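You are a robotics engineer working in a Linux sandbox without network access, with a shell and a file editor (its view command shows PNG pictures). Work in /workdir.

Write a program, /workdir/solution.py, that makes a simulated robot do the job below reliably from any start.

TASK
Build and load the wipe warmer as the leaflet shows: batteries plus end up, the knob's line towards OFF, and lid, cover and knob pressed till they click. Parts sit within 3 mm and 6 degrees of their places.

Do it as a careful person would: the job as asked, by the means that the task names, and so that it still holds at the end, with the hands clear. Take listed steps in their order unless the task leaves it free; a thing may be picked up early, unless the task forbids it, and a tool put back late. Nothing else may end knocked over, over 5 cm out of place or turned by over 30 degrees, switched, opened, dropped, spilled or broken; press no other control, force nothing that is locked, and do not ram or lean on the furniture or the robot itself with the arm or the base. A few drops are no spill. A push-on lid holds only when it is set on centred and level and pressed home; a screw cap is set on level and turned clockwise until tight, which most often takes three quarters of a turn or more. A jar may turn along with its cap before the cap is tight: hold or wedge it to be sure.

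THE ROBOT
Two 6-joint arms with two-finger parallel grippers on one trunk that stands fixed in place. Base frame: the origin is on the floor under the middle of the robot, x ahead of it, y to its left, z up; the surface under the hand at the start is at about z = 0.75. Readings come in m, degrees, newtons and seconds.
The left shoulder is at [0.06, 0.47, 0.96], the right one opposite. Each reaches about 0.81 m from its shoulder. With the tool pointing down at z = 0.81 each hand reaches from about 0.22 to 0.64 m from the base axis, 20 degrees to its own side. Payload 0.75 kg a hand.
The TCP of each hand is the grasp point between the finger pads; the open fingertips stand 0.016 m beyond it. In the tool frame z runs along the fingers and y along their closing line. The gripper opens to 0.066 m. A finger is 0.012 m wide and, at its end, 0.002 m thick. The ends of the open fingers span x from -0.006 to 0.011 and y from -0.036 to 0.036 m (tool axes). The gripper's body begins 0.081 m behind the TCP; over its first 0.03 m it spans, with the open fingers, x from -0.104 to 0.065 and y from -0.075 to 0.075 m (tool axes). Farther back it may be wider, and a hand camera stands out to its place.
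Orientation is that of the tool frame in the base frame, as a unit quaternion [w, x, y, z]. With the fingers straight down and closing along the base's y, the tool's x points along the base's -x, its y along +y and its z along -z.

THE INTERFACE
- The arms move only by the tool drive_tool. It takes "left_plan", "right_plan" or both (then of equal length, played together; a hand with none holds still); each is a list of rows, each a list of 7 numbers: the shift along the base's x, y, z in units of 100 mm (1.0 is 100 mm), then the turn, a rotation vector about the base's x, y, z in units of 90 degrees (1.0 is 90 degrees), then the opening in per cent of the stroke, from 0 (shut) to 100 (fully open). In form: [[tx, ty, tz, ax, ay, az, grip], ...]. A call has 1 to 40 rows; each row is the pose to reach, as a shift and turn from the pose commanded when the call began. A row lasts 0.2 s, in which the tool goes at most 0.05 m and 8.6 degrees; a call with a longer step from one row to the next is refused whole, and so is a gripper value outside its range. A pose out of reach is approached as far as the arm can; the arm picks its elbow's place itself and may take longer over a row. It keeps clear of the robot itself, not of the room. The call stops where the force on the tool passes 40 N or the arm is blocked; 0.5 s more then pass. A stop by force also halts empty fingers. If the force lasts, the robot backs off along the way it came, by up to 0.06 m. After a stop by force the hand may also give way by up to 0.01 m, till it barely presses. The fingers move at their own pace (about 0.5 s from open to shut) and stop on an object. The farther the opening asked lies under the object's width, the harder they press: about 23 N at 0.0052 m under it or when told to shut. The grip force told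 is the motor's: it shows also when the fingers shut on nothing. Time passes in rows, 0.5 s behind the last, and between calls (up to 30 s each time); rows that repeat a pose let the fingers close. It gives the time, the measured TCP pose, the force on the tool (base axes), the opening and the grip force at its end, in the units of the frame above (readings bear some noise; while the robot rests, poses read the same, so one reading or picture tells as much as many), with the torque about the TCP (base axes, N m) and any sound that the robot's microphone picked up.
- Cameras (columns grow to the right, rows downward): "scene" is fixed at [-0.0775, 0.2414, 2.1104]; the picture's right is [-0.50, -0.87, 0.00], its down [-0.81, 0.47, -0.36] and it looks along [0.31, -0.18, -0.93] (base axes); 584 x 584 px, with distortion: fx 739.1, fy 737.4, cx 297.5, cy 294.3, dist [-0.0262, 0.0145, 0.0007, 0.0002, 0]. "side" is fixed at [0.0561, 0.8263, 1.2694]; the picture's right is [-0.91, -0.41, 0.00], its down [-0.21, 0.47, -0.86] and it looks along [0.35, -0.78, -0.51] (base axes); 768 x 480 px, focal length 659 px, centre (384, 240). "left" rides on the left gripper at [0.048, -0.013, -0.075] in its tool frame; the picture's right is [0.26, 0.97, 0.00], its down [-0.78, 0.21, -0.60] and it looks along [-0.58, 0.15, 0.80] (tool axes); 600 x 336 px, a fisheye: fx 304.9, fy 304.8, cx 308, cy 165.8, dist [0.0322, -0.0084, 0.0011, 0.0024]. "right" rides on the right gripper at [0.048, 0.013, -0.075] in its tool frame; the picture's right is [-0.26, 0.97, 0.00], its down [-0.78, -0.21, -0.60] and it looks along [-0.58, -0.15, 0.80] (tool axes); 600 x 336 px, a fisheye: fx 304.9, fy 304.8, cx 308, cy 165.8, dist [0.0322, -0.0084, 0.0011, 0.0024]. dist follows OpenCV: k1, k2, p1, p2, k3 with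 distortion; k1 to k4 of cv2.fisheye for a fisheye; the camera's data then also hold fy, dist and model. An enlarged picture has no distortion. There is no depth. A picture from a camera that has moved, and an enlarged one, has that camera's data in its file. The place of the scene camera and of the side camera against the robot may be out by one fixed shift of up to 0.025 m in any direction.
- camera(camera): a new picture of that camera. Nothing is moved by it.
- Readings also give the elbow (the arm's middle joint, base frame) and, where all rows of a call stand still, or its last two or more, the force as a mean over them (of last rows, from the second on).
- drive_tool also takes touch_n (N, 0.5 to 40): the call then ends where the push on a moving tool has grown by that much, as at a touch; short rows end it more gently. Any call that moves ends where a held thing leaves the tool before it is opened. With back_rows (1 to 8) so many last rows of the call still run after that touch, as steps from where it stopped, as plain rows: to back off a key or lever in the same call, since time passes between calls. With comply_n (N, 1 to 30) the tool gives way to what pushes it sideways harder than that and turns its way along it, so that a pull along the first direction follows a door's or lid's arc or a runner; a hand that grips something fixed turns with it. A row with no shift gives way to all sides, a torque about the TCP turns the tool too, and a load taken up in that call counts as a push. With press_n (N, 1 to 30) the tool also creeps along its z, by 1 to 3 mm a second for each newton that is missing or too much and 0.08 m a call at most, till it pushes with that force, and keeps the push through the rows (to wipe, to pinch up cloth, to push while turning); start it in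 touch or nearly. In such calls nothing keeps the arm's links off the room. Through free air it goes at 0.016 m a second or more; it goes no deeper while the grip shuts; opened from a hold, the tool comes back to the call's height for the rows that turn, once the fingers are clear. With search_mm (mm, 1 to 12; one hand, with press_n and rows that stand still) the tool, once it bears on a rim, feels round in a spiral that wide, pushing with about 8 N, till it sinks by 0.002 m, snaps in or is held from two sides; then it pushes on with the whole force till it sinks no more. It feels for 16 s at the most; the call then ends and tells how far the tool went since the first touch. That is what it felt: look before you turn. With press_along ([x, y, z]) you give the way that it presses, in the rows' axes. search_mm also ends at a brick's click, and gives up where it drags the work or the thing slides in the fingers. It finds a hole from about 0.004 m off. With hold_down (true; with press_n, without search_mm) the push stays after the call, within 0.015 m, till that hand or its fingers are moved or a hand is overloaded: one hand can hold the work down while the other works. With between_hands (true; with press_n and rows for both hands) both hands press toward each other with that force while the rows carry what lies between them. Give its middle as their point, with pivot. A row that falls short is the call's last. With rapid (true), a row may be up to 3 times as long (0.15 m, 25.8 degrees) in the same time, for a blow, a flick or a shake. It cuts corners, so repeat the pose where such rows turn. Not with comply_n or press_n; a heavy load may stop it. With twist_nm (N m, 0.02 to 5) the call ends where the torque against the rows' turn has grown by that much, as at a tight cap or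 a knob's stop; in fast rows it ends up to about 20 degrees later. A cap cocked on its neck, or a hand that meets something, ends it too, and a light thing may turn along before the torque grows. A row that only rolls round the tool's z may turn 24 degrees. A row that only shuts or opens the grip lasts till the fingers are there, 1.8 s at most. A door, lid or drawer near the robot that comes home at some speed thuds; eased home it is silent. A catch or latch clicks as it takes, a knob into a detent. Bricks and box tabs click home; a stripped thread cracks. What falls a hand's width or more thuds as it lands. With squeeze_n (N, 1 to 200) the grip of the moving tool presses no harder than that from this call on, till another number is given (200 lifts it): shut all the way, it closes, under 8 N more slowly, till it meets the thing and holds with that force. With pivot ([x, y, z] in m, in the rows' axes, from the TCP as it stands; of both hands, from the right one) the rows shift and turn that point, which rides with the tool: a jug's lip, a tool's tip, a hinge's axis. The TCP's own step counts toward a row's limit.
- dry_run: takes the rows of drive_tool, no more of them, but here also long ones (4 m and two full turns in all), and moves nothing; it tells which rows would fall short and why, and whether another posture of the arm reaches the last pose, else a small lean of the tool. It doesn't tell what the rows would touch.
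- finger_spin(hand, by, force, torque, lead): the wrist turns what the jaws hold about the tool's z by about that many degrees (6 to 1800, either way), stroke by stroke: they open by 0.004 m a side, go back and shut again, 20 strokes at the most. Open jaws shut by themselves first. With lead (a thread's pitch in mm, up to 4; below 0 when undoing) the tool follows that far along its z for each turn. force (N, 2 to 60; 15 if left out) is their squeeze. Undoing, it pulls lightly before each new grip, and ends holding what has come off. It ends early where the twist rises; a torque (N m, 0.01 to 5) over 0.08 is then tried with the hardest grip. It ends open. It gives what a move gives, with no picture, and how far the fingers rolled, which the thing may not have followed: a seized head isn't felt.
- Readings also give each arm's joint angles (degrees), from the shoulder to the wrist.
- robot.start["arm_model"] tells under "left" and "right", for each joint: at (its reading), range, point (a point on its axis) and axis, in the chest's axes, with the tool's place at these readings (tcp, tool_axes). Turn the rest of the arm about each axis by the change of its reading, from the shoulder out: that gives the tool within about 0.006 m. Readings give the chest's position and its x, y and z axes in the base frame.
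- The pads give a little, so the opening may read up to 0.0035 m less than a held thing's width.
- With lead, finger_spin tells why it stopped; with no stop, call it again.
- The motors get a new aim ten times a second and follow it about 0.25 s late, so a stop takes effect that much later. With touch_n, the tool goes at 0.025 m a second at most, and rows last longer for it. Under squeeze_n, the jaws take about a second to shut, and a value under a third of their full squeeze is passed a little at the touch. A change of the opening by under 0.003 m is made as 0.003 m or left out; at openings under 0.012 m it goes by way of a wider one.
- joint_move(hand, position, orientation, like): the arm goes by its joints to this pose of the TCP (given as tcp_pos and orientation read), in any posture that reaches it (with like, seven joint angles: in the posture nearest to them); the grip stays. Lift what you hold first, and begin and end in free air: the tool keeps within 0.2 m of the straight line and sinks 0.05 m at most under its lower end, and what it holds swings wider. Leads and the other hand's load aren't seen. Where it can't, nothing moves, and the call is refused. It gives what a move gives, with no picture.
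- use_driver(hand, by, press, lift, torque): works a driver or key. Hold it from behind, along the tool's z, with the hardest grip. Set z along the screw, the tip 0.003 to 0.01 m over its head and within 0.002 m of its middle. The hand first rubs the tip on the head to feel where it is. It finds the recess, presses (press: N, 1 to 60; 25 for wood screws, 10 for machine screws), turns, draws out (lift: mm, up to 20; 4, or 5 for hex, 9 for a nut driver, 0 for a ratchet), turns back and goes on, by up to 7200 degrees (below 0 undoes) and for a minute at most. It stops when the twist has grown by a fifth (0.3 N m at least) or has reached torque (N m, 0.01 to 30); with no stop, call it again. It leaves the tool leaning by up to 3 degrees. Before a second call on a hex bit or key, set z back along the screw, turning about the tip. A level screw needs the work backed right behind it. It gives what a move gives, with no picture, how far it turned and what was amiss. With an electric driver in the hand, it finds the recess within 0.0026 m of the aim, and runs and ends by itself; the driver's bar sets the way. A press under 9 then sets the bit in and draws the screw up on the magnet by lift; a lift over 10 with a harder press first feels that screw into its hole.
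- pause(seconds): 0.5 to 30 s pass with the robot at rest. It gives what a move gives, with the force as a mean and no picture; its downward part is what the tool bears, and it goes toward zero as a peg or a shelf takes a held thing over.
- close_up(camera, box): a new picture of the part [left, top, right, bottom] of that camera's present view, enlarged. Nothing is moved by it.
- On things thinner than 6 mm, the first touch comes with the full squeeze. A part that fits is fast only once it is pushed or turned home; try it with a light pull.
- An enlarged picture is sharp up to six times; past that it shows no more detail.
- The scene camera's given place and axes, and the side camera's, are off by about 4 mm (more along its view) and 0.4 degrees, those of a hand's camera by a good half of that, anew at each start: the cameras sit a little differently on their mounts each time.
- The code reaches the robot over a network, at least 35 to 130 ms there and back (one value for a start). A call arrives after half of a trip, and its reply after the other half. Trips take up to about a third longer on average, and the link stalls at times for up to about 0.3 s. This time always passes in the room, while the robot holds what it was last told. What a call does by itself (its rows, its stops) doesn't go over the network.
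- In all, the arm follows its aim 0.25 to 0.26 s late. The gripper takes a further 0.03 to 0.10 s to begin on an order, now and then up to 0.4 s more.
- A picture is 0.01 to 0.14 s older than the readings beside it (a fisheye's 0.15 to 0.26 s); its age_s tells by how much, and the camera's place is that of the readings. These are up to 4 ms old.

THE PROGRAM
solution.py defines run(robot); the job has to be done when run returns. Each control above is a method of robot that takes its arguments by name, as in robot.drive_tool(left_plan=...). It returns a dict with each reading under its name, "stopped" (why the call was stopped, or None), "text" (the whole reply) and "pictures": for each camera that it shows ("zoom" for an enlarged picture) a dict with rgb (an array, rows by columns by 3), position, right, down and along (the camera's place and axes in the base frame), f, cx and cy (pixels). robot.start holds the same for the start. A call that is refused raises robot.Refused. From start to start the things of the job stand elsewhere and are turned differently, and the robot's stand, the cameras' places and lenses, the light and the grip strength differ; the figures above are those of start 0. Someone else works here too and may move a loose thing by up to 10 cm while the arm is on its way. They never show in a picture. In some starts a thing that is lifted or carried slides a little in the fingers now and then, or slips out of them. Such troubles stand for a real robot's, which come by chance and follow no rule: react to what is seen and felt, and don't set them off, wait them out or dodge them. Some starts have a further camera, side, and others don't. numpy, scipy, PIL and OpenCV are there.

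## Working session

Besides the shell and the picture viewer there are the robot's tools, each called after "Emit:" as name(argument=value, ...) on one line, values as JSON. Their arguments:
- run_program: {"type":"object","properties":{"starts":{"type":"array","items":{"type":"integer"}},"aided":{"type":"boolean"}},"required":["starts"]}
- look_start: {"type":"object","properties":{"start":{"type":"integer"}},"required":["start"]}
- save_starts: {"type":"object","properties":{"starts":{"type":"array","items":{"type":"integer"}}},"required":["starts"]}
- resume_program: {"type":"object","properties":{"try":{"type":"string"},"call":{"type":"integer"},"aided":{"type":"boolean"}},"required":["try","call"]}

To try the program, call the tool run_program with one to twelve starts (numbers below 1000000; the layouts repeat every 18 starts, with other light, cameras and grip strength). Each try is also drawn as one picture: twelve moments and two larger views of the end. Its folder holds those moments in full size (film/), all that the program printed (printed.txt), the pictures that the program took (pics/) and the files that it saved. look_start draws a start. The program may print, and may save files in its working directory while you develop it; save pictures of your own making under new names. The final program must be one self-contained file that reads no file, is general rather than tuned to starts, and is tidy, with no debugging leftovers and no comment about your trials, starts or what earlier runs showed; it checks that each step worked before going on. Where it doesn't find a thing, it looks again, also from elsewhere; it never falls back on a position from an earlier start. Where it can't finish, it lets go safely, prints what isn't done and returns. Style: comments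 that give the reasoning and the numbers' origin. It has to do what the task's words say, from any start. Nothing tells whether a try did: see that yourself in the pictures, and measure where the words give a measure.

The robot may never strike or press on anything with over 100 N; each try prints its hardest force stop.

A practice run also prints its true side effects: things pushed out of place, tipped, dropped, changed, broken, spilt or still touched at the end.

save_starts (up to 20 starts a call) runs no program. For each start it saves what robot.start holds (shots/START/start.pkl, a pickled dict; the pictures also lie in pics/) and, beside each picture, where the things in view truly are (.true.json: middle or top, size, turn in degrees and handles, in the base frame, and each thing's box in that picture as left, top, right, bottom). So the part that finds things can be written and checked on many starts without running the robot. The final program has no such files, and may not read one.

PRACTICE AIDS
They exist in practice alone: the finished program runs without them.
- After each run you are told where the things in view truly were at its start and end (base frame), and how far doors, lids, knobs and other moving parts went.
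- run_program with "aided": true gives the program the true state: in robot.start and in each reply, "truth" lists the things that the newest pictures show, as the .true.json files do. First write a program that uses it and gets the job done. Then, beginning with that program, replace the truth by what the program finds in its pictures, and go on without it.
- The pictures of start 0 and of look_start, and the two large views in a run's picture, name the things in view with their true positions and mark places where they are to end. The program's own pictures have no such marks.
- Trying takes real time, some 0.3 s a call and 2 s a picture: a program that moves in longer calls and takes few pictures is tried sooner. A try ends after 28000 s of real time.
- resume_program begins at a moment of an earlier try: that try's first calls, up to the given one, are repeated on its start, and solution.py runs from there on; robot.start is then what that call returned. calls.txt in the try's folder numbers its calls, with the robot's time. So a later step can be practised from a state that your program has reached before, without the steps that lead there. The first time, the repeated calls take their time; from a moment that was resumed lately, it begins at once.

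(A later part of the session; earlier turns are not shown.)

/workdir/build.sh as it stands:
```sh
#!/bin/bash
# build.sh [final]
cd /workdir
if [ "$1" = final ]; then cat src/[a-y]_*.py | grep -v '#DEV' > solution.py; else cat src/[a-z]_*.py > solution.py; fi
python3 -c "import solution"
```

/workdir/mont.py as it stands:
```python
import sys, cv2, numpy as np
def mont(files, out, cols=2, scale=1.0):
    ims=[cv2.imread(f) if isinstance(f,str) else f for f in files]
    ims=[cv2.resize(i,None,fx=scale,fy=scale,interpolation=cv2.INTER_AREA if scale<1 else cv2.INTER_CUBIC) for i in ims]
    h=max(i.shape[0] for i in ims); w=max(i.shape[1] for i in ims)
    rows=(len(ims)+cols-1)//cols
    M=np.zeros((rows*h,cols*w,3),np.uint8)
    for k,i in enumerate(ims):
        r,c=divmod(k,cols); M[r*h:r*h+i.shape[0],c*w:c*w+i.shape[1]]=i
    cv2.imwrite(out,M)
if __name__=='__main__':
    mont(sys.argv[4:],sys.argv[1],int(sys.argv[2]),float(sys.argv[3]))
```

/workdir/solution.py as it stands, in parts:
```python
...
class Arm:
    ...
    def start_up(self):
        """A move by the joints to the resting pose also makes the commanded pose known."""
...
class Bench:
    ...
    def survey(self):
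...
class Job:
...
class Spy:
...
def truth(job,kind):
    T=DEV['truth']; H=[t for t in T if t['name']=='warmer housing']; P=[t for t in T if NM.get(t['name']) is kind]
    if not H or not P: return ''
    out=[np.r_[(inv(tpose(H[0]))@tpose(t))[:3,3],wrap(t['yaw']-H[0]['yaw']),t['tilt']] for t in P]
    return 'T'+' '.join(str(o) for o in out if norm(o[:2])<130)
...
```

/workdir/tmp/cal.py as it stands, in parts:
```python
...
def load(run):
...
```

View /workdir/tmp/m.png

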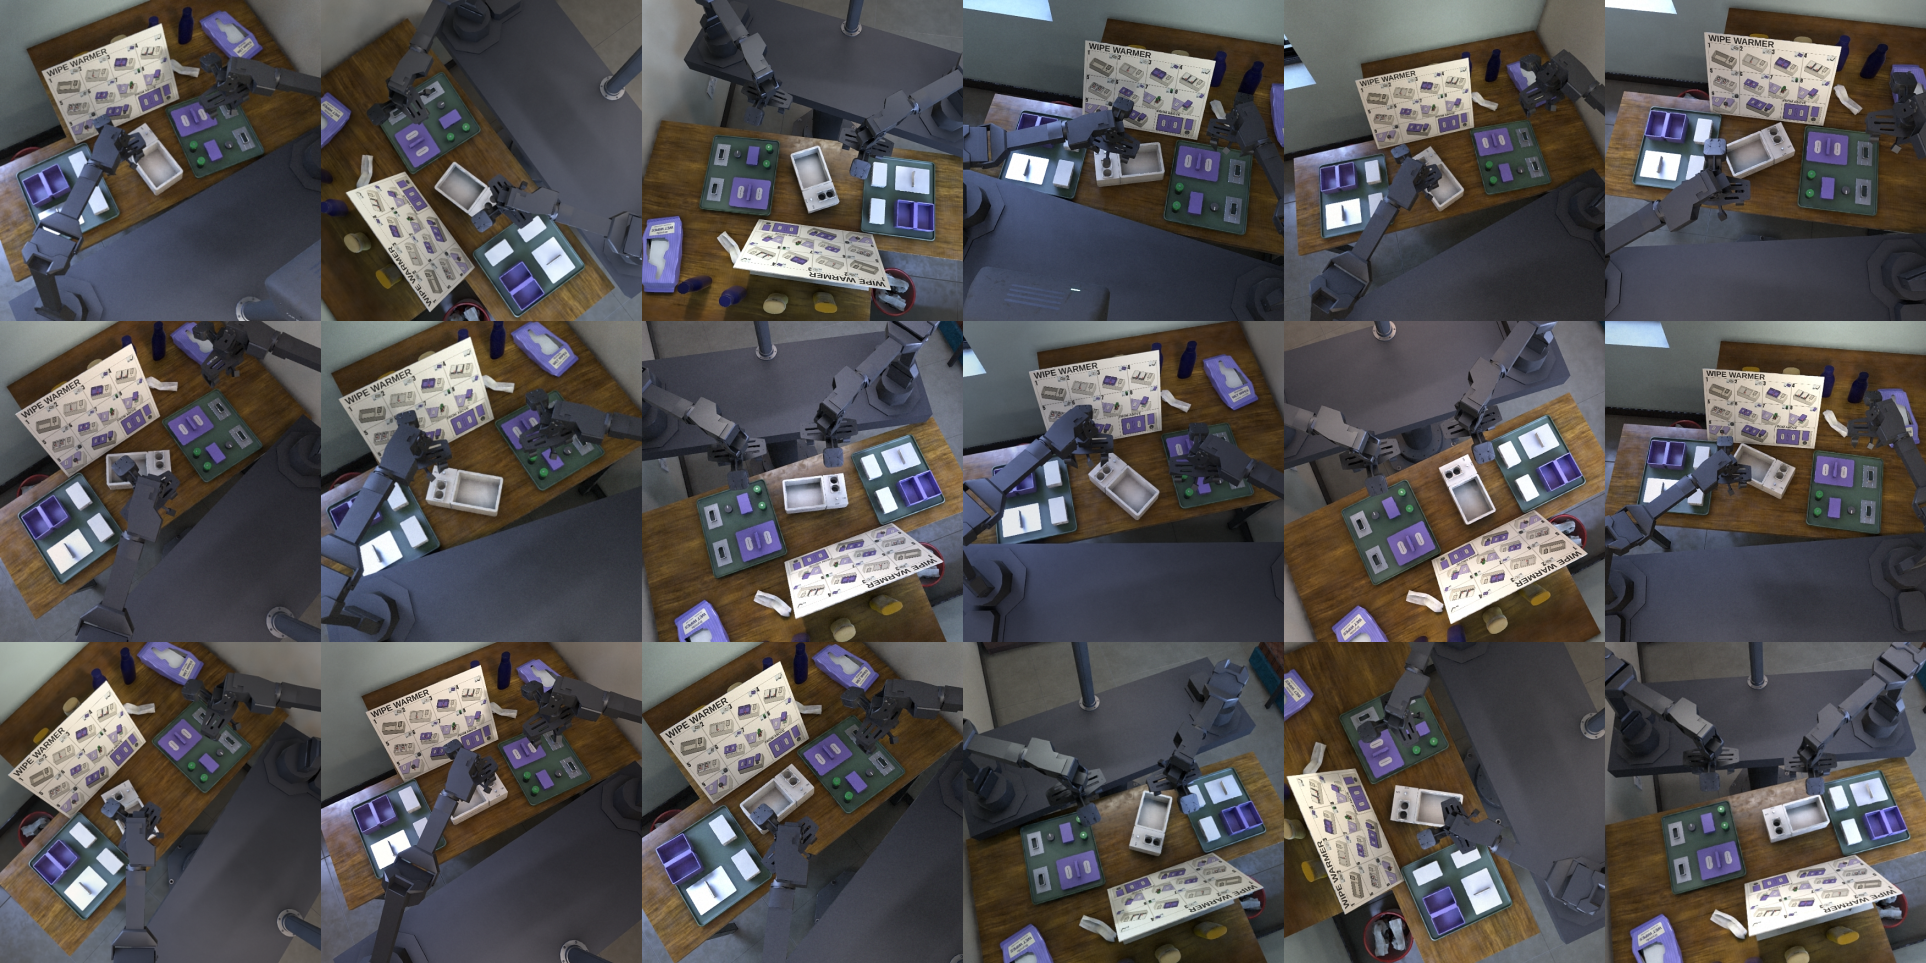

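```bash
cd /workdir && ./build.sh && cat >> solution.py <<'E'
def run(robot):
    job=Job(Spy(robot))
    for arm in job.arms: arm.start_up()
    job.bench.survey()
E
cat runs/010_start15/pics/004_zoom.json; ls runs/010_start15/pics | sed -n 9,20p; python3 - <<'E'
import pickle
T=pickle.load(open('/workdir/runs/010_start15/truth.pkl','rb'))
for t in T: print({k:v for k,v in t.items() if k not in('box',)})
E
```

```text
{"position": [0.6131, -0.1827, 1.8095], "right": [0.3984, 0.9172, 0.0], "down": [0.8598, -0.3735, -0.3482], "along": [-0.3194, 0.1387, -0.9374], "f": 1399.3, "cx": 179.1, "cy": 166.0, "age_s": 0.049}003_zoom.json
003_zoom.png
004_zoom.json
004_zoom.png
005_zoom.json
005_zoom.png
008_zoom.json
008_zoom.png
010_zoom.json
010_zoom.png
013_zoom.json
013_zoom.png
{'name': 'warmer housing', 'centre': [0.374, 0.023, 0.788], 'size': [0.226, 0.116, 0.076], 'yaw': -38.0, 'tilt': 0, 'foot_top_z': [0.75, 0.826]}
{'name': 'heater plate', 'centre': [0.356, 0.365, 0.767], 'size': [0.131, 0.097, 0.026], 'yaw': -95.0, 'tilt': 0, 'foot_top_z': [0.754, 0.78]}
{'name': 'twin tub', 'centre': [0.495, 0.352, 0.776], 'size': [0.131, 0.097, 0.044], 'yaw': -95.0, 'tilt': 0, 'foot_top_z': [0.754, 0.798]}
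{'name': 'wipe stack', 'centre': [0.345, 0.233, 0.769], 'size': [0.053, 0.089, 0.03], 'yaw': -95.0, 'tilt': 0, 'foot_top_z': [0.754, 0.784]}
{'name': 'press plate', 'centre': [0.266, -0.413, 0.761], 'size': [0.053, 0.089, 0.015], 'yaw': -97.0, 'tilt': 0, 'foot_top_z': [0.754, 0.769]}
{'name': 'wipe stack', 'centre': [0.484, 0.221, 0.769], 'size': [0.053, 0.089, 0.03], 'yaw': -95.0, 'tilt': 0, 'foot_top_z': [0.754, 0.784]}
{'name': 'press plate', 'centre': [0.405, -0.431, 0.761], 'size': [0.053, 0.089, 0.015], 'yaw': -97.0, 'tilt': 0, 'foot_top_z': [0.754, 0.769]}
{'name': 'battery', 'centre': [0.256, -0.222, 0.779], 'size': [0.026, 0.026, 0.05], 'yaw': -97.0, 'tilt': 0, 'foot_top_z': [0.754, 0.804]}
{'name': 'battery', 'centre': [0.321, -0.23, 0.779], 'size': [0.026, 0.026, 0.05], 'yaw': -97.0, 'tilt': 0, 'foot_top_z': [0.754, 0.804]}
{'name': 'warmer lid', 'centre': [0.425, -0.296, 0.77], 'size': [0.146, 0.112, 0.032], 'yaw': -97.0, 'tilt': 0, 'foot_top_z': [0.754, 0.786]}
{'name': 'battery cover', 'centre': [0.278, -0.287, 0.764], 'size': [0.043, 0.074, 0.02], 'yaw': -97.0, 'tilt': 0, 'foot_top_z': [0.754, 0.774]}
{'name': 'heat knob', 'centre': [0.27, -0.35, 0.763], 'size': [0.028, 0.028, 0.018], 'yaw': -97.0, 'tilt': 0, 'foot_top_z': [0.754, 0.772]}
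{'name': 'parts tray', 'centre': [0.347, -0.335, 0.757], 'size': [0.27, 0.3, 0.014], 'yaw': -97.0, 'tilt': 0, 'foot_top_z': [0.75, 0.764]}
```

Emit:
run_program(starts=[19,22,23,24,25,26,27,29,30,32,34,35], aided=true)

```text
start 19: the program ran to its end; ended at 4 s after 6 calls; force stops 0; side effects: none; picture: runs/011_start19/film.png
truly, at the start (base frame, m): warmer housing middle [0.411, 0.016, 0.788], turned 108.0 degrees; heater plate middle [0.305, 0.369, 0.767], turned -90.0 degrees; twin tub middle [0.445, 0.369, 0.776], turned -90.0 degrees; wipe stack middle [0.305, 0.237, 0.769], turned -90.0 degrees; press plate middle [0.315, -0.377, 0.761], turned -92.0 degrees; wipe stack middle [0.445, 0.237, 0.769], turned -90.0 degrees; press plate middle [0.454, -0.382, 0.761], turned -92.0 degrees; battery middle [0.287, -0.188, 0.779], turned -92.0 degrees; battery middle [0.352, -0.19, 0.779], turned -92.0 degrees; warmer lid middle [0.462, -0.246, 0.77], turned -92.0 degrees; battery cover middle [0.314, -0.251, 0.764], turned -92.0 degrees; heat knob middle [0.312, -0.314, 0.763], turned -92.0 degrees; parts tray middle [0.388, -0.292, 0.757], turned -92.0 degrees; parts tray middle [0.375, 0.319, 0.757], turned -90.0 degrees; wipe warmer leaflet middle [0.646, 0.025, 0.883], turned -88.0 degrees
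truly, at the end (base frame, m): warmer housing middle [0.411, 0.016, 0.788], turned 108.0 degrees; heater plate middle [0.305, 0.369, 0.767], turned -90.0 degrees; twin tub middle [0.445, 0.369, 0.776], turned -90.0 degrees; wipe stack middle [0.305, 0.237, 0.769], turned -90.0 degrees; press plate middle [0.315, -0.377, 0.761], turned -92.0 degrees; wipe stack middle [0.445, 0.237, 0.769], turned -90.0 degrees; press plate middle [0.454, -0.382, 0.761], turned -92.0 degrees; battery middle [0.287, -0.188, 0.779], turned -92.0 degrees; battery middle [0.352, -0.19, 0.779], turned -92.0 degrees; warmer lid middle [0.462, -0.246, 0.77], turned -92.0 degrees; battery cover middle [0.314, -0.251, 0.764], turned -92.0 degrees; heat knob middle [0.312, -0.314, 0.763], turned -92.0 degrees; parts tray middle [0.375, 0.319, 0.757], turned -90.0 degrees; parts tray middle [0.388, -0.292, 0.757], turned -92.0 degrees

start 22: the program ran to its end; ended at 5 s after 4 calls; force stops 0; side effects: none; picture: runs/011_start22/film.png
truly, at the start (base frame, m): warmer housing middle [0.439, -0.064, 0.788], turned 8.0 degrees; heater plate middle [0.486, 0.306, 0.767], turned -106.0 degrees; twin tub middle [0.621, 0.267, 0.776], turned -106.0 degrees; wipe stack middle [0.45, 0.179, 0.769], turned -106.0 degrees; press plate middle [0.301, -0.447, 0.761], turned -107.0 degrees; wipe stack middle [0.585, 0.14, 0.769], turned -106.0 degrees; press plate middle [0.435, -0.489, 0.761], turned -107.0 degrees; battery middle [0.324, -0.257, 0.779], turned -107.0 degrees; battery middle [0.386, -0.276, 0.779], turned -107.0 degrees; warmer lid middle [0.477, -0.359, 0.77], turned -107.0 degrees; battery cover middle [0.334, -0.325, 0.764], turned -107.0 degrees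; heat knob middle [0.315, -0.385, 0.763], turned -107.0 degrees; parts tray middle [0.394, -0.384, 0.757], turned -107.0 degrees; parts tray middle [0.54, 0.239, 0.757], turned -106.0 degrees; wipe warmer leaflet middle [0.722, -0.143, 0.883], turned -104.0 degrees; wet wipe middle [0.678, -0.427, 0.759], its own corners [[0.694, -0.411, 0.756], [0.733, -0.397, 0.753], [0.62, -0.46, 0.772], [0.625, -0.475, 0.75]], 27% lying open
truly, at the end (base frame, m): warmer housing middle [0.439, -0.064, 0.788], turned 8.0 degrees; heater plate middle [0.486, 0.306, 0.767], turned -106.0 degrees; twin tub middle [0.621, 0.267, 0.776], turned -106.0 degrees; wipe stack middle [0.45, 0.179, 0.769], turned -106.0 degrees; press plate middle [0.301, -0.447, 0.761], turned -107.0 degrees; wipe stack middle [0.585, 0.14, 0.769], turned -106.0 degrees; press plate middle [0.435, -0.489, 0.761], turned -107.0 degrees; battery middle [0.324, -0.257, 0.779], turned -107.0 degrees; battery middle [0.386, -0.276, 0.779], turned -107.0 degrees; warmer lid middle [0.477, -0.359, 0.77], turned -107.0 degrees; battery cover middle [0.334, -0.325, 0.764], turned -107.0 degrees; heat knob middle [0.315, -0.385, 0.763], turned -107.0 degrees

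start 23: the program ran to its end; ended at 5 s after 4 calls; force stops 0; side effects: none; picture: runs/011_start23/film.png
truly, at the start (base frame, m): warmer housing middle [0.482, -0.053, 0.788], turned -69.0 degrees; heater plate middle [0.455, 0.295, 0.767], turned -100.0 degrees; twin tub middle [0.592, 0.271, 0.776], turned -100.0 degrees; wipe stack middle [0.432, 0.165, 0.769], turned -100.0 degrees; press plate middle [0.328, -0.411, 0.761], turned -100.0 degrees; wipe stack middle [0.57, 0.141, 0.769], turned -100.0 degrees; press plate middle [0.466, -0.434, 0.761], turned -100.0 degrees; battery middle [0.325, -0.22, 0.779], turned -100.0 degrees; battery middle [0.389, -0.231, 0.779], turned -100.0 degrees; warmer lid middle [0.491, -0.301, 0.77], turned -100.0 degrees; battery cover middle [0.344, -0.286, 0.764], turned -100.0 degrees; heat knob middle [0.334, -0.348, 0.763], turned -100.0 degrees; parts tray middle [0.412, -0.336, 0.757], turned -100.0 degrees; wet wipe middle [0.685, -0.39, 0.759], its own corners [[0.7, -0.373, 0.756], [0.738, -0.357, 0.753], [0.629, -0.427, 0.772], [0.636, -0.441, 0.75]], 27% lying open; wipe warmer leaflet middle [0.71, -0.104, 0.883], turned -100.0 degrees; parts tray middle [0.515, 0.234, 0.757], turned -100.0 degrees
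truly, at the end (base frame, m): warmer housing middle [0.482, -0.053, 0.788], turned -69.0 degrees; heater plate middle [0.455, 0.295, 0.767], turned -100.0 degrees; twin tub middle [0.592, 0.271, 0.776], turned -100.0 degrees; wipe stack middle [0.432, 0.165, 0.769], turned -100.0 degrees; press plate middle [0.328, -0.411, 0.761], turned -100.0 degrees; wipe stack middle [0.57, 0.141, 0.769], turned -100.0 degrees; press plate middle [0.466, -0.434, 0.761], turned -100.0 degrees; battery middle [0.325, -0.22, 0.779], turned -100.0 degrees; battery middle [0.389, -0.231, 0.779], turned -100.0 degrees; warmer lid middle [0.491, -0.301, 0.77], turned -100.0 degrees; battery cover middle [0.344, -0.286, 0.764], turned -100.0 degrees; heat knob middle [0.334, -0.348, 0.763], turned -100.0 degrees
truly, parts that move: navy bottle lid turns from 0 (shut) to 150 (open) degrees: -0 at the start, -0 to -0 on the way, -0 at the end

start 24: the program ran to its end; ended at 5 s after 5 calls; force stops 0; side effects: none; picture: runs/011_start24/film.png
truly, at the start (base frame, m): warmer housing middle [0.458, -0.042, 0.788], turned -131.0 degrees; heater plate middle [0.425, 0.327, 0.767], turned -99.0 degrees; twin tub middle [0.563, 0.306, 0.776], turned -99.0 degrees; wipe stack middle [0.405, 0.196, 0.769], turned -99.0 degrees; press plate middle [0.287, -0.415, 0.761], turned -102.0 degrees; wipe stack middle [0.544, 0.175, 0.769], turned -99.0 degrees; press plate middle [0.424, -0.444, 0.761], turned -102.0 degrees; battery middle [0.293, -0.223, 0.779], turned -102.0 degrees; battery middle [0.356, -0.237, 0.779], turned -102.0 degrees; warmer lid middle [0.455, -0.311, 0.77], turned -102.0 degrees; battery cover middle [0.309, -0.29, 0.764],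 turned -102.0 degrees; heat knob middle [0.296, -0.352, 0.763], turned -102.0 degrees; parts tray middle [0.374, -0.343, 0.757], turned -102.0 degrees; navy bottle lid middle [0.769, -0.452, 0.922], turned to -0.0 degrees (shut 0.0, open 150.0); wet wipe middle [0.666, -0.356, 0.759], its own corners [[0.681, -0.339, 0.756], [0.719, -0.322, 0.753], [0.611, -0.394, 0.772], [0.617, -0.408, 0.75]], 27% lying open; navy bottle lid middle [0.806, -0.328, 0.922], turned to -0.0 degrees (shut 0.0, open 150.0)
truly, at the end (base frame, m): warmer housing middle [0.458, -0.042, 0.788], turned -131.0 degrees; heater plate middle [0.425, 0.327, 0.767], turned -99.0 degrees; twin tub middle [0.563, 0.306, 0.776], turned -99.0 degrees; wipe stack middle [0.405, 0.196, 0.769], turned -99.0 degrees; press plate middle [0.287, -0.415, 0.761], turned -102.0 degrees; wipe stack middle [0.544, 0.175, 0.769], turned -99.0 degrees; press plate middle [0.424, -0.444, 0.761], turned -102.0 degrees; battery middle [0.293, -0.223, 0.779], turned -102.0 degrees; battery middle [0.356, -0.237, 0.779], turned -102.0 degrees; warmer lid middle [0.455, -0.311, 0.77], turned -102.0 degrees; battery cover middle [0.309, -0.29, 0.764], turned -102.0 degrees; heat knob middle [0.296, -0.352, 0.763], turned -102.0 degrees; parts tray middle [0.374, -0.343, 0.757], turned -102.0 degrees
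truly, parts that move: navy bottle lid turns from 0 (shut) to 150 (open) degrees: -0 at the start, -0 to -0 on the way, -0 at the end; navy bottle lid turns from 0 (shut) to 150 (open) degrees: -0 at the start, -0 to -0 on the way, -0 at the end

start 25: the program ran to its end; ended at 4 s after 5 calls; force stops 0; side effects: none; picture: runs/011_start25/film.png
truly, at the start (base frame, m): warmer housing middle [0.345, 0.128, 0.788], turned 61.0 degrees; heater plate middle [0.242, 0.45, 0.767], turned -78.0 degrees; twin tub middle [0.379, 0.48, 0.776], turned -78.0 degrees; wipe stack middle [0.27, 0.321, 0.769], turned -78.0 degrees; press plate middle [0.4, -0.307, 0.761], turned -77.0 degrees; wipe stack middle [0.407, 0.351, 0.769], turned -78.0 degrees; press plate middle [0.536, -0.276, 0.761], turned -77.0 degrees; battery middle [0.324, -0.132, 0.779], turned -77.0 degrees; battery middle [0.387, -0.117, 0.779], turned -77.0 degrees; warmer lid middle [0.508, -0.143, 0.77], turned -77.0 degrees; battery cover middle [0.367, -0.186, 0.764], turned -77.0 degrees; heat knob middle [0.381, -0.247, 0.763], turned -77.0 degrees; parts tray middle [0.448, -0.206, 0.757], turned -77.0 degrees; wipe warmer leaflet middle [0.63, 0.177, 0.883], turned -78.0 degrees; parts tray middle [0.321, 0.416, 0.757], turned -78.0 degrees; yellow bottle lid middle [0.753, 0.261, 0.907], turned to -0.0 degrees (shut 0.0, open 150.0)
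truly, at the end (base frame, m): warmer housing middle [0.345, 0.128, 0.788], turned 61.0 degrees; heater plate middle [0.242, 0.45, 0.767], turned -78.0 degrees; twin tub middle [0.379, 0.48, 0.776], turned -78.0 degrees; wipe stack middle [0.27, 0.321, 0.769], turned -78.0 degrees; press plate middle [0.4, -0.307, 0.761], turned -77.0 degrees; wipe stack middle [0.407, 0.351, 0.769], turned -78.0 degrees; press plate middle [0.536, -0.276, 0.761], turned -77.0 degrees; battery middle [0.324, -0.132, 0.779], turned -77.0 degrees; battery middle [0.387, -0.117, 0.779], turned -77.0 degrees; warmer lid middle [0.508, -0.143, 0.77], turned -77.0 degrees; battery cover middle [0.367, -0.186, 0.764], turned -77.0 degrees; heat knob middle [0.381, -0.247, 0.763], turned -77.0 degrees; parts tray middle [0.321, 0.416, 0.757], turned -78.0 degrees
truly, parts that move: yellow bottle lid turns from 0 (shut) to 150 (open) degrees: -0 at the start, -0 to -0 on the way, -0 at the end

start 26: the program ran to its end; ended at 4 s after 4 calls; force stops 0; side effects: none; picture: runs/011_start26/film.png
truly, at the start (base frame, m): warmer housing middle [0.41, 0.105, 0.788], turned 88.0 degrees; heater plate middle [0.31, 0.468, 0.767], turned -79.0 degrees; twin tub middle [0.447, 0.495, 0.776], turned -79.0 degrees; wipe stack middle [0.335, 0.338, 0.769], turned -79.0 degrees; press plate middle [0.433, -0.281, 0.761], turned -80.0 degrees; wipe stack middle [0.472, 0.365, 0.769], turned -79.0 degrees; press plate middle [0.571, -0.255, 0.761], turned -80.0 degrees; battery middle [0.365, -0.102, 0.779], turned -80.0 degrees; battery middle [0.428, -0.09, 0.779], turned -80.0 degrees; warmer lid middle [0.548, -0.121, 0.77], turned -80.0 degrees; battery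 cover middle [0.405, -0.158, 0.764], turned -80.0 degrees; heat knob middle [0.417, -0.22, 0.763], turned -80.0 degrees; parts tray middle [0.486, -0.181, 0.757], turned -80.0 degrees; parts tray middle [0.388, 0.432, 0.757], turned -79.0 degrees; wipe warmer leaflet middle [0.69, 0.185, 0.883], turned -79.0 degrees
truly, at the end (base frame, m): warmer housing middle [0.41, 0.105, 0.788], turned 88.0 degrees; heater plate middle [0.31, 0.468, 0.767], turned -79.0 degrees; twin tub middle [0.447, 0.495, 0.776], turned -79.0 degrees; wipe stack middle [0.335, 0.338, 0.769], turned -79.0 degrees; press plate middle [0.433, -0.281, 0.761], turned -80.0 degrees; wipe stack middle [0.472, 0.365, 0.769], turned -79.0 degrees; press plate middle [0.571, -0.255, 0.761], turned -80.0 degrees; battery middle [0.365, -0.102, 0.779], turned -80.0 degrees; battery middle [0.428, -0.09, 0.779], turned -80.0 degrees; warmer lid middle [0.548, -0.121, 0.77], turned -80.0 degrees; battery cover middle [0.405, -0.158, 0.764], turned -80.0 degrees; heat knob middle [0.417, -0.22, 0.763], turned -80.0 degrees

start 27: the program ran to its end; ended at 4 s after 5 calls; force stops 0; side effects: none; picture: runs/011_start27/film.png
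truly, at the start (base frame, m): warmer housing middle [0.385, 0.075, 0.788], turned 48.0 degrees; heater plate middle [0.271, 0.429, 0.767], turned -78.0 degrees; twin tub middle [0.408, 0.459, 0.776], turned -78.0 degrees; wipe stack middle [0.299, 0.3, 0.769], turned -78.0 degrees; press plate middle [0.427, -0.326, 0.761], turned -79.0 degrees; wipe stack middle [0.436, 0.329, 0.769], turned -78.0 degrees; press plate middle [0.564, -0.298, 0.761], turned -79.0 degrees; battery middle [0.356, -0.148, 0.779], turned -79.0 degrees; battery middle [0.42, -0.135, 0.779], turned -79.0 degrees; warmer lid middle [0.54, -0.165, 0.77], turned -79.0 degrees; battery cover middle [0.397, -0.203, 0.764], turned -79.0 degrees; heat knob middle [0.41, -0.265, 0.763], turned -79.0 degrees; parts tray middle [0.478, -0.226, 0.757], turned -79.0 degrees; parts tray middle [0.35, 0.395, 0.757], turned -78.0 degrees; wipe warmer leaflet middle [0.673, 0.154, 0.883], turned -79.0 degrees
truly, at the end (base frame, m): warmer housing middle [0.385, 0.075, 0.788], turned 48.0 degrees; heater plate middle [0.271, 0.429, 0.767], turned -78.0 degrees; twin tub middle [0.408, 0.459, 0.776], turned -78.0 degrees; wipe stack middle [0.299, 0.3, 0.769], turned -78.0 degrees; press plate middle [0.427, -0.326, 0.761], turned -79.0 degrees; wipe stack middle [0.436, 0.329, 0.769], turned -78.0 degrees; press plate middle [0.564, -0.298, 0.761], turned -79.0 degrees; battery middle [0.356, -0.148, 0.779], turned -79.0 degrees; battery middle [0.42, -0.135, 0.779], turned -79.0 degrees; warmer lid middle [0.54, -0.165, 0.77], turned -79.0 degrees; battery cover middle [0.397, -0.203, 0.764], turned -79.0 degrees; heat knob middle [0.41, -0.265, 0.763], turned -79.0 degrees; parts tray middle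 [0.35, 0.395, 0.757], turned -78.0 degrees

start 29: the program ran to its end; ended at 5 s after 5 calls; force stops 0; side effects: none; picture: runs/011_start29/film.png
truly, at the start (base frame, m): warmer housing middle [0.466, -0.035, 0.788], turned -121.0 degrees; heater plate middle [0.423, 0.34, 0.767], turned -99.0 degrees; twin tub middle [0.561, 0.318, 0.776], turned -99.0 degrees; wipe stack middle [0.402, 0.21, 0.769], turned -99.0 degrees; press plate middle [0.284, -0.416, 0.761], turned -102.0 degrees; wipe stack middle [0.54, 0.188, 0.769], turned -99.0 degrees; press plate middle [0.421, -0.446, 0.761], turned -102.0 degrees; battery middle [0.29, -0.225, 0.779], turned -102.0 degrees; battery middle [0.353, -0.239, 0.779], turned -102.0 degrees; warmer lid middle [0.452, -0.313, 0.77], turned -102.0 degrees; battery cover middle [0.306, -0.292, 0.764], turned -102.0 degrees; heat knob middle [0.293, -0.354, 0.763], turned -102.0 degrees; parts tray middle [0.371, -0.345, 0.757], turned -102.0 degrees; navy bottle lid middle [0.763, -0.44, 0.922], turned to -0.0 degrees (shut 0.0, open 150.0); wet wipe middle [0.661, -0.343, 0.759], its own corners [[0.675, -0.326, 0.756], [0.713, -0.309, 0.753], [0.605, -0.381, 0.772], [0.612, -0.395, 0.75]], 27% lying open; parts tray middle [0.484, 0.28, 0.757], turned -99.0 degrees
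truly, at the end (base frame, m): warmer housing middle [0.466, -0.035, 0.788], turned -121.0 degrees; heater plate middle [0.423, 0.34, 0.767], turned -99.0 degrees; twin tub middle [0.561, 0.318, 0.776], turned -99.0 degrees; wipe stack middle [0.402, 0.21, 0.769], turned -99.0 degrees; press plate middle [0.284, -0.416, 0.761], turned -102.0 degrees; wipe stack middle [0.54, 0.188, 0.769], turned -99.0 degrees; press plate middle [0.421, -0.446, 0.761], turned -102.0 degrees; battery middle [0.29, -0.225, 0.779], turned -102.0 degrees; battery middle [0.353, -0.239, 0.779], turned -102.0 degrees; warmer lid middle [0.452, -0.313, 0.77], turned -102.0 degrees; battery cover middle [0.306, -0.292, 0.764], turned -102.0 degrees; heat knob middle [0.293, -0.354, 0.763], turned -102.0 degrees; parts tray middle [0.371, -0.345, 0.757], turned -102.0 degrees
truly, parts that move: navy bottle lid turns from 0 (shut) to 150 (open) degrees: -0 at the start, -0 to -0 on the way, -0 at the end

start 30: the program ran to its end; ended at 4 s after 4 calls; force stops 0; side effects: none; picture: runs/011_start30/film.png
truly, at the start (base frame, m): warmer housing middle [0.449, 0.006, 0.788], turned -25.0 degrees; heater plate middle [0.431, 0.318, 0.767], turned -98.0 degrees; twin tub middle [0.57, 0.299, 0.776], turned -98.0 degrees; wipe stack middle [0.413, 0.187, 0.769], turned -98.0 degrees; press plate middle [0.303, -0.454, 0.761], turned -101.0 degrees; wipe stack middle [0.552, 0.168, 0.769], turned -98.0 degrees; press plate middle [0.44, -0.481, 0.761], turned -101.0 degrees; battery middle [0.304, -0.263, 0.779], turned -101.0 degrees; battery middle [0.368, -0.275, 0.779], turned -101.0 degrees; warmer lid middle [0.468, -0.348, 0.77], turned -101.0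 degrees; battery cover middle [0.322, -0.33, 0.764], turned -101.0 degrees; heat knob middle [0.31, -0.392, 0.763], turned -101.0 degrees; parts tray middle [0.494, 0.259, 0.757], turned -98.0 degrees; parts tray middle [0.388, -0.381, 0.757], turned -101.0 degrees; wipe warmer leaflet middle [0.7, -0.073, 0.883], turned -98.0 degrees
truly, at the end (base frame, m): warmer housing middle [0.449, 0.006, 0.788], turned -25.0 degrees; heater plate middle [0.431, 0.318, 0.767], turned -98.0 degrees; twin tub middle [0.57, 0.299, 0.776], turned -98.0 degrees; wipe stack middle [0.413, 0.187, 0.769], turned -98.0 degrees; press plate middle [0.303, -0.454, 0.761], turned -101.0 degrees; wipe stack middle [0.552, 0.168, 0.769], turned -98.0 degrees; press plate middle [0.44, -0.481, 0.761], turned -101.0 degrees; battery middle [0.304, -0.263, 0.779], turned -101.0 degrees; battery middle [0.368, -0.275, 0.779], turned -101.0 degrees; warmer lid middle [0.468, -0.348, 0.77], turned -101.0 degrees; battery cover middle [0.322, -0.33, 0.764], turned -101.0 degrees; heat knob middle [0.31, -0.392, 0.763], turned -101.0 degrees

start 32: the program ran to its end; ended at 5 s after 4 calls; force stops 0; side effects: none; picture: runs/011_start32/film.png
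truly, at the start (base frame, m): warmer housing middle [0.528, -0.046, 0.788], turned -98.0 degrees; heater plate middle [0.489, 0.31, 0.767], turned -103.0 degrees; twin tub middle [0.628, 0.306, 0.776], turned 163.0 degrees; wipe stack middle [0.459, 0.181, 0.769], turned -103.0 degrees; press plate middle [0.346, -0.399, 0.761], turned -103.0 degrees; wipe stack middle [0.595, 0.149, 0.769], turned -103.0 degrees; press plate middle [0.483, -0.43, 0.761], turned -103.0 degrees; battery middle [0.353, -0.208, 0.779], turned -103.0 degrees; battery middle [0.417, -0.222, 0.779], turned -103.0 degrees; warmer lid middle [0.515, -0.297, 0.77], turned -103.0 degrees; battery cover middle [0.369, -0.275, 0.764], turned -103.0 degrees; heat knob middle [0.355, -0.336, 0.763], turned -103.0 degrees; parts tray middle [0.434, -0.328, 0.757], turned -103.0 degrees; parts tray middle [0.546, 0.245, 0.757], turned -103.0 degrees
truly, at the end (base frame, m): warmer housing middle [0.528, -0.046, 0.788], turned -98.0 degrees; heater plate middle [0.489, 0.31, 0.767], turned -103.0 degrees; twin tub middle [0.628, 0.306, 0.776], turned 163.0 degrees; wipe stack middle [0.459, 0.181, 0.769], turned -103.0 degrees; press plate middle [0.346, -0.399, 0.761], turned -103.0 degrees; wipe stack middle [0.595, 0.149, 0.769], turned -103.0 degrees; press plate middle [0.483, -0.43, 0.761], turned -103.0 degrees; battery middle [0.353, -0.208, 0.779], turned -103.0 degrees; battery middle [0.417, -0.222, 0.779], turned -103.0 degrees; warmer lid middle [0.515, -0.297, 0.77], turned -103.0 degrees; battery cover middle [0.369, -0.275, 0.764], turned -103.0 degrees; heat knob middle [0.355, -0.336, 0.763], turned -103.0 degrees

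start 34: the program ran to its end; ended at 3 s after 5 calls; force stops 0; side effects: none; picture: runs/011_start34/film.png
truly, at the start (base frame, m): warmer housing middle [0.402, 0.018, 0.788], turned -32.0 degrees; heater plate middle [0.351, 0.351, 0.767], turned -90.0 degrees; twin tub middle [0.491, 0.35, 0.776], turned -90.0 degrees; wipe stack middle [0.351, 0.219, 0.769], turned -90.0 degrees; press plate middle [0.333, -0.363, 0.761], turned -88.0 degrees; wipe stack middle [0.491, 0.218, 0.769], turned -90.0 degrees; press plate middle [0.473, -0.358, 0.761], turned -88.0 degrees; battery middle [0.291, -0.176, 0.779], turned -88.0 degrees; battery middle [0.356, -0.174, 0.779], turned -88.0 degrees; warmer lid middle [0.47, -0.222, 0.77], turned -88.0 degrees; battery cover middle [0.323, -0.237, 0.764], turned -88.0 degrees; heat knob middle [0.325, -0.3, 0.763], turned -88.0 degrees; parts tray middle [0.421, 0.3, 0.757], turned -90.0 degrees; parts tray middle [0.399, -0.272, 0.757], turned -88.0 degrees; wipe warmer leaflet middle [0.67, 0.0, 0.883], turned -90.0 degrees
truly, at the end (base frame, m): warmer housing middle [0.402, 0.018, 0.788], turned -32.0 degrees; heater plate middle [0.351, 0.351, 0.767], turned -90.0 degrees; twin tub middle [0.491, 0.35, 0.776], turned -90.0 degrees; wipe stack middle [0.351, 0.219, 0.769], turned -90.0 degrees; press plate middle [0.333, -0.363, 0.761], turned -88.0 degrees; wipe stack middle [0.491, 0.218, 0.769], turned -90.0 degrees; press plate middle [0.473, -0.358, 0.761], turned -88.0 degrees; battery middle [0.291, -0.176, 0.779], turned -88.0 degrees; battery middle [0.356, -0.174, 0.779], turned -88.0 degrees; warmer lid middle [0.47, -0.222, 0.77], turned -88.0 degrees; battery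 cover middle [0.323, -0.237, 0.764], turned -88.0 degrees; heat knob middle [0.325, -0.3, 0.763], turned -88.0 degrees; parts tray middle [0.399, -0.272, 0.757], turned -88.0 degrees

start 35: the program ran to its end; ended at 4 s after 4 calls; force stops 0; side effects: none; picture: runs/011_start35/film.png
truly, at the start (base frame, m): warmer housing middle [0.41, 0.1, 0.788], turned -78.0 degrees; heater plate middle [0.314, 0.409, 0.767], turned -80.0 degrees; twin tub middle [0.452, 0.432, 0.776], turned -80.0 degrees; wipe stack middle [0.337, 0.278, 0.769], turned -80.0 degrees; press plate middle [0.425, -0.354, 0.761], turned -79.0 degrees; wipe stack middle [0.475, 0.302, 0.769], turned -80.0 degrees; press plate middle [0.563, -0.328, 0.761], turned -79.0 degrees; battery middle [0.356, -0.176, 0.779], turned -79.0 degrees; battery middle [0.42, -0.164, 0.779], turned -79.0 degrees; warmer lid middle [0.54, -0.194, 0.77], turned -79.0 degrees; battery cover middle [0.397, -0.231, 0.764], turned -79.0 degrees; heat knob middle [0.409, -0.293, 0.763], turned -79.0 degrees; parts tray middle [0.478, -0.254, 0.757], turned -79.0 degrees; parts tray middle [0.392, 0.371, 0.757], turned -80.0 degrees; wipe warmer leaflet middle [0.689, 0.118, 0.883], turned -80.0 degrees
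truly, at the end (base frame, m): warmer housing middle [0.41, 0.1, 0.788], turned -78.0 degrees; heater plate middle [0.314, 0.409, 0.767], turned -80.0 degrees; twin tub middle [0.452, 0.432, 0.776], turned -80.0 degrees; wipe stack middle [0.337, 0.278, 0.769], turned -80.0 degrees; press plate middle [0.425, -0.354, 0.761], turned -79.0 degrees; wipe stack middle [0.475, 0.302, 0.769], turned -80.0 degrees; press plate middle [0.563, -0.328, 0.761], turned -79.0 degrees; battery middle [0.356, -0.176, 0.779], turned -79.0 degrees; battery middle [0.42, -0.164, 0.779], turned -79.0 degrees; warmer lid middle [0.54, -0.194, 0.77], turned -79.0 degrees; battery cover middle [0.397, -0.231, 0.764], turned -79.0 degrees; heat knob middle [0.409, -0.293, 0.763], turned -79.0 degrees
```

```bash
cd /workdir && ls runs/011_start*/pics/*zoom.png | wc -l; python3 mont.py tmp/m.png 4 0.8 runs/011_start19/pics/00[56]_zoom.png runs/011_start{24,25,27,29,34}/pics/005_zoom.png runs/010_start15/pics/005_zoom.png runs/011_start{22,26,32,35}/pics/004_zoom.png; python3 -c "
import cv2;print(cv2.imread('runs/011_start19/pics/005_zoom.png').shape, cv2.imread('runs/011_start19/pics/006_zoom.png').shape)"
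```

```text
31
(584, 584, 3) (584, 584, 3)
```

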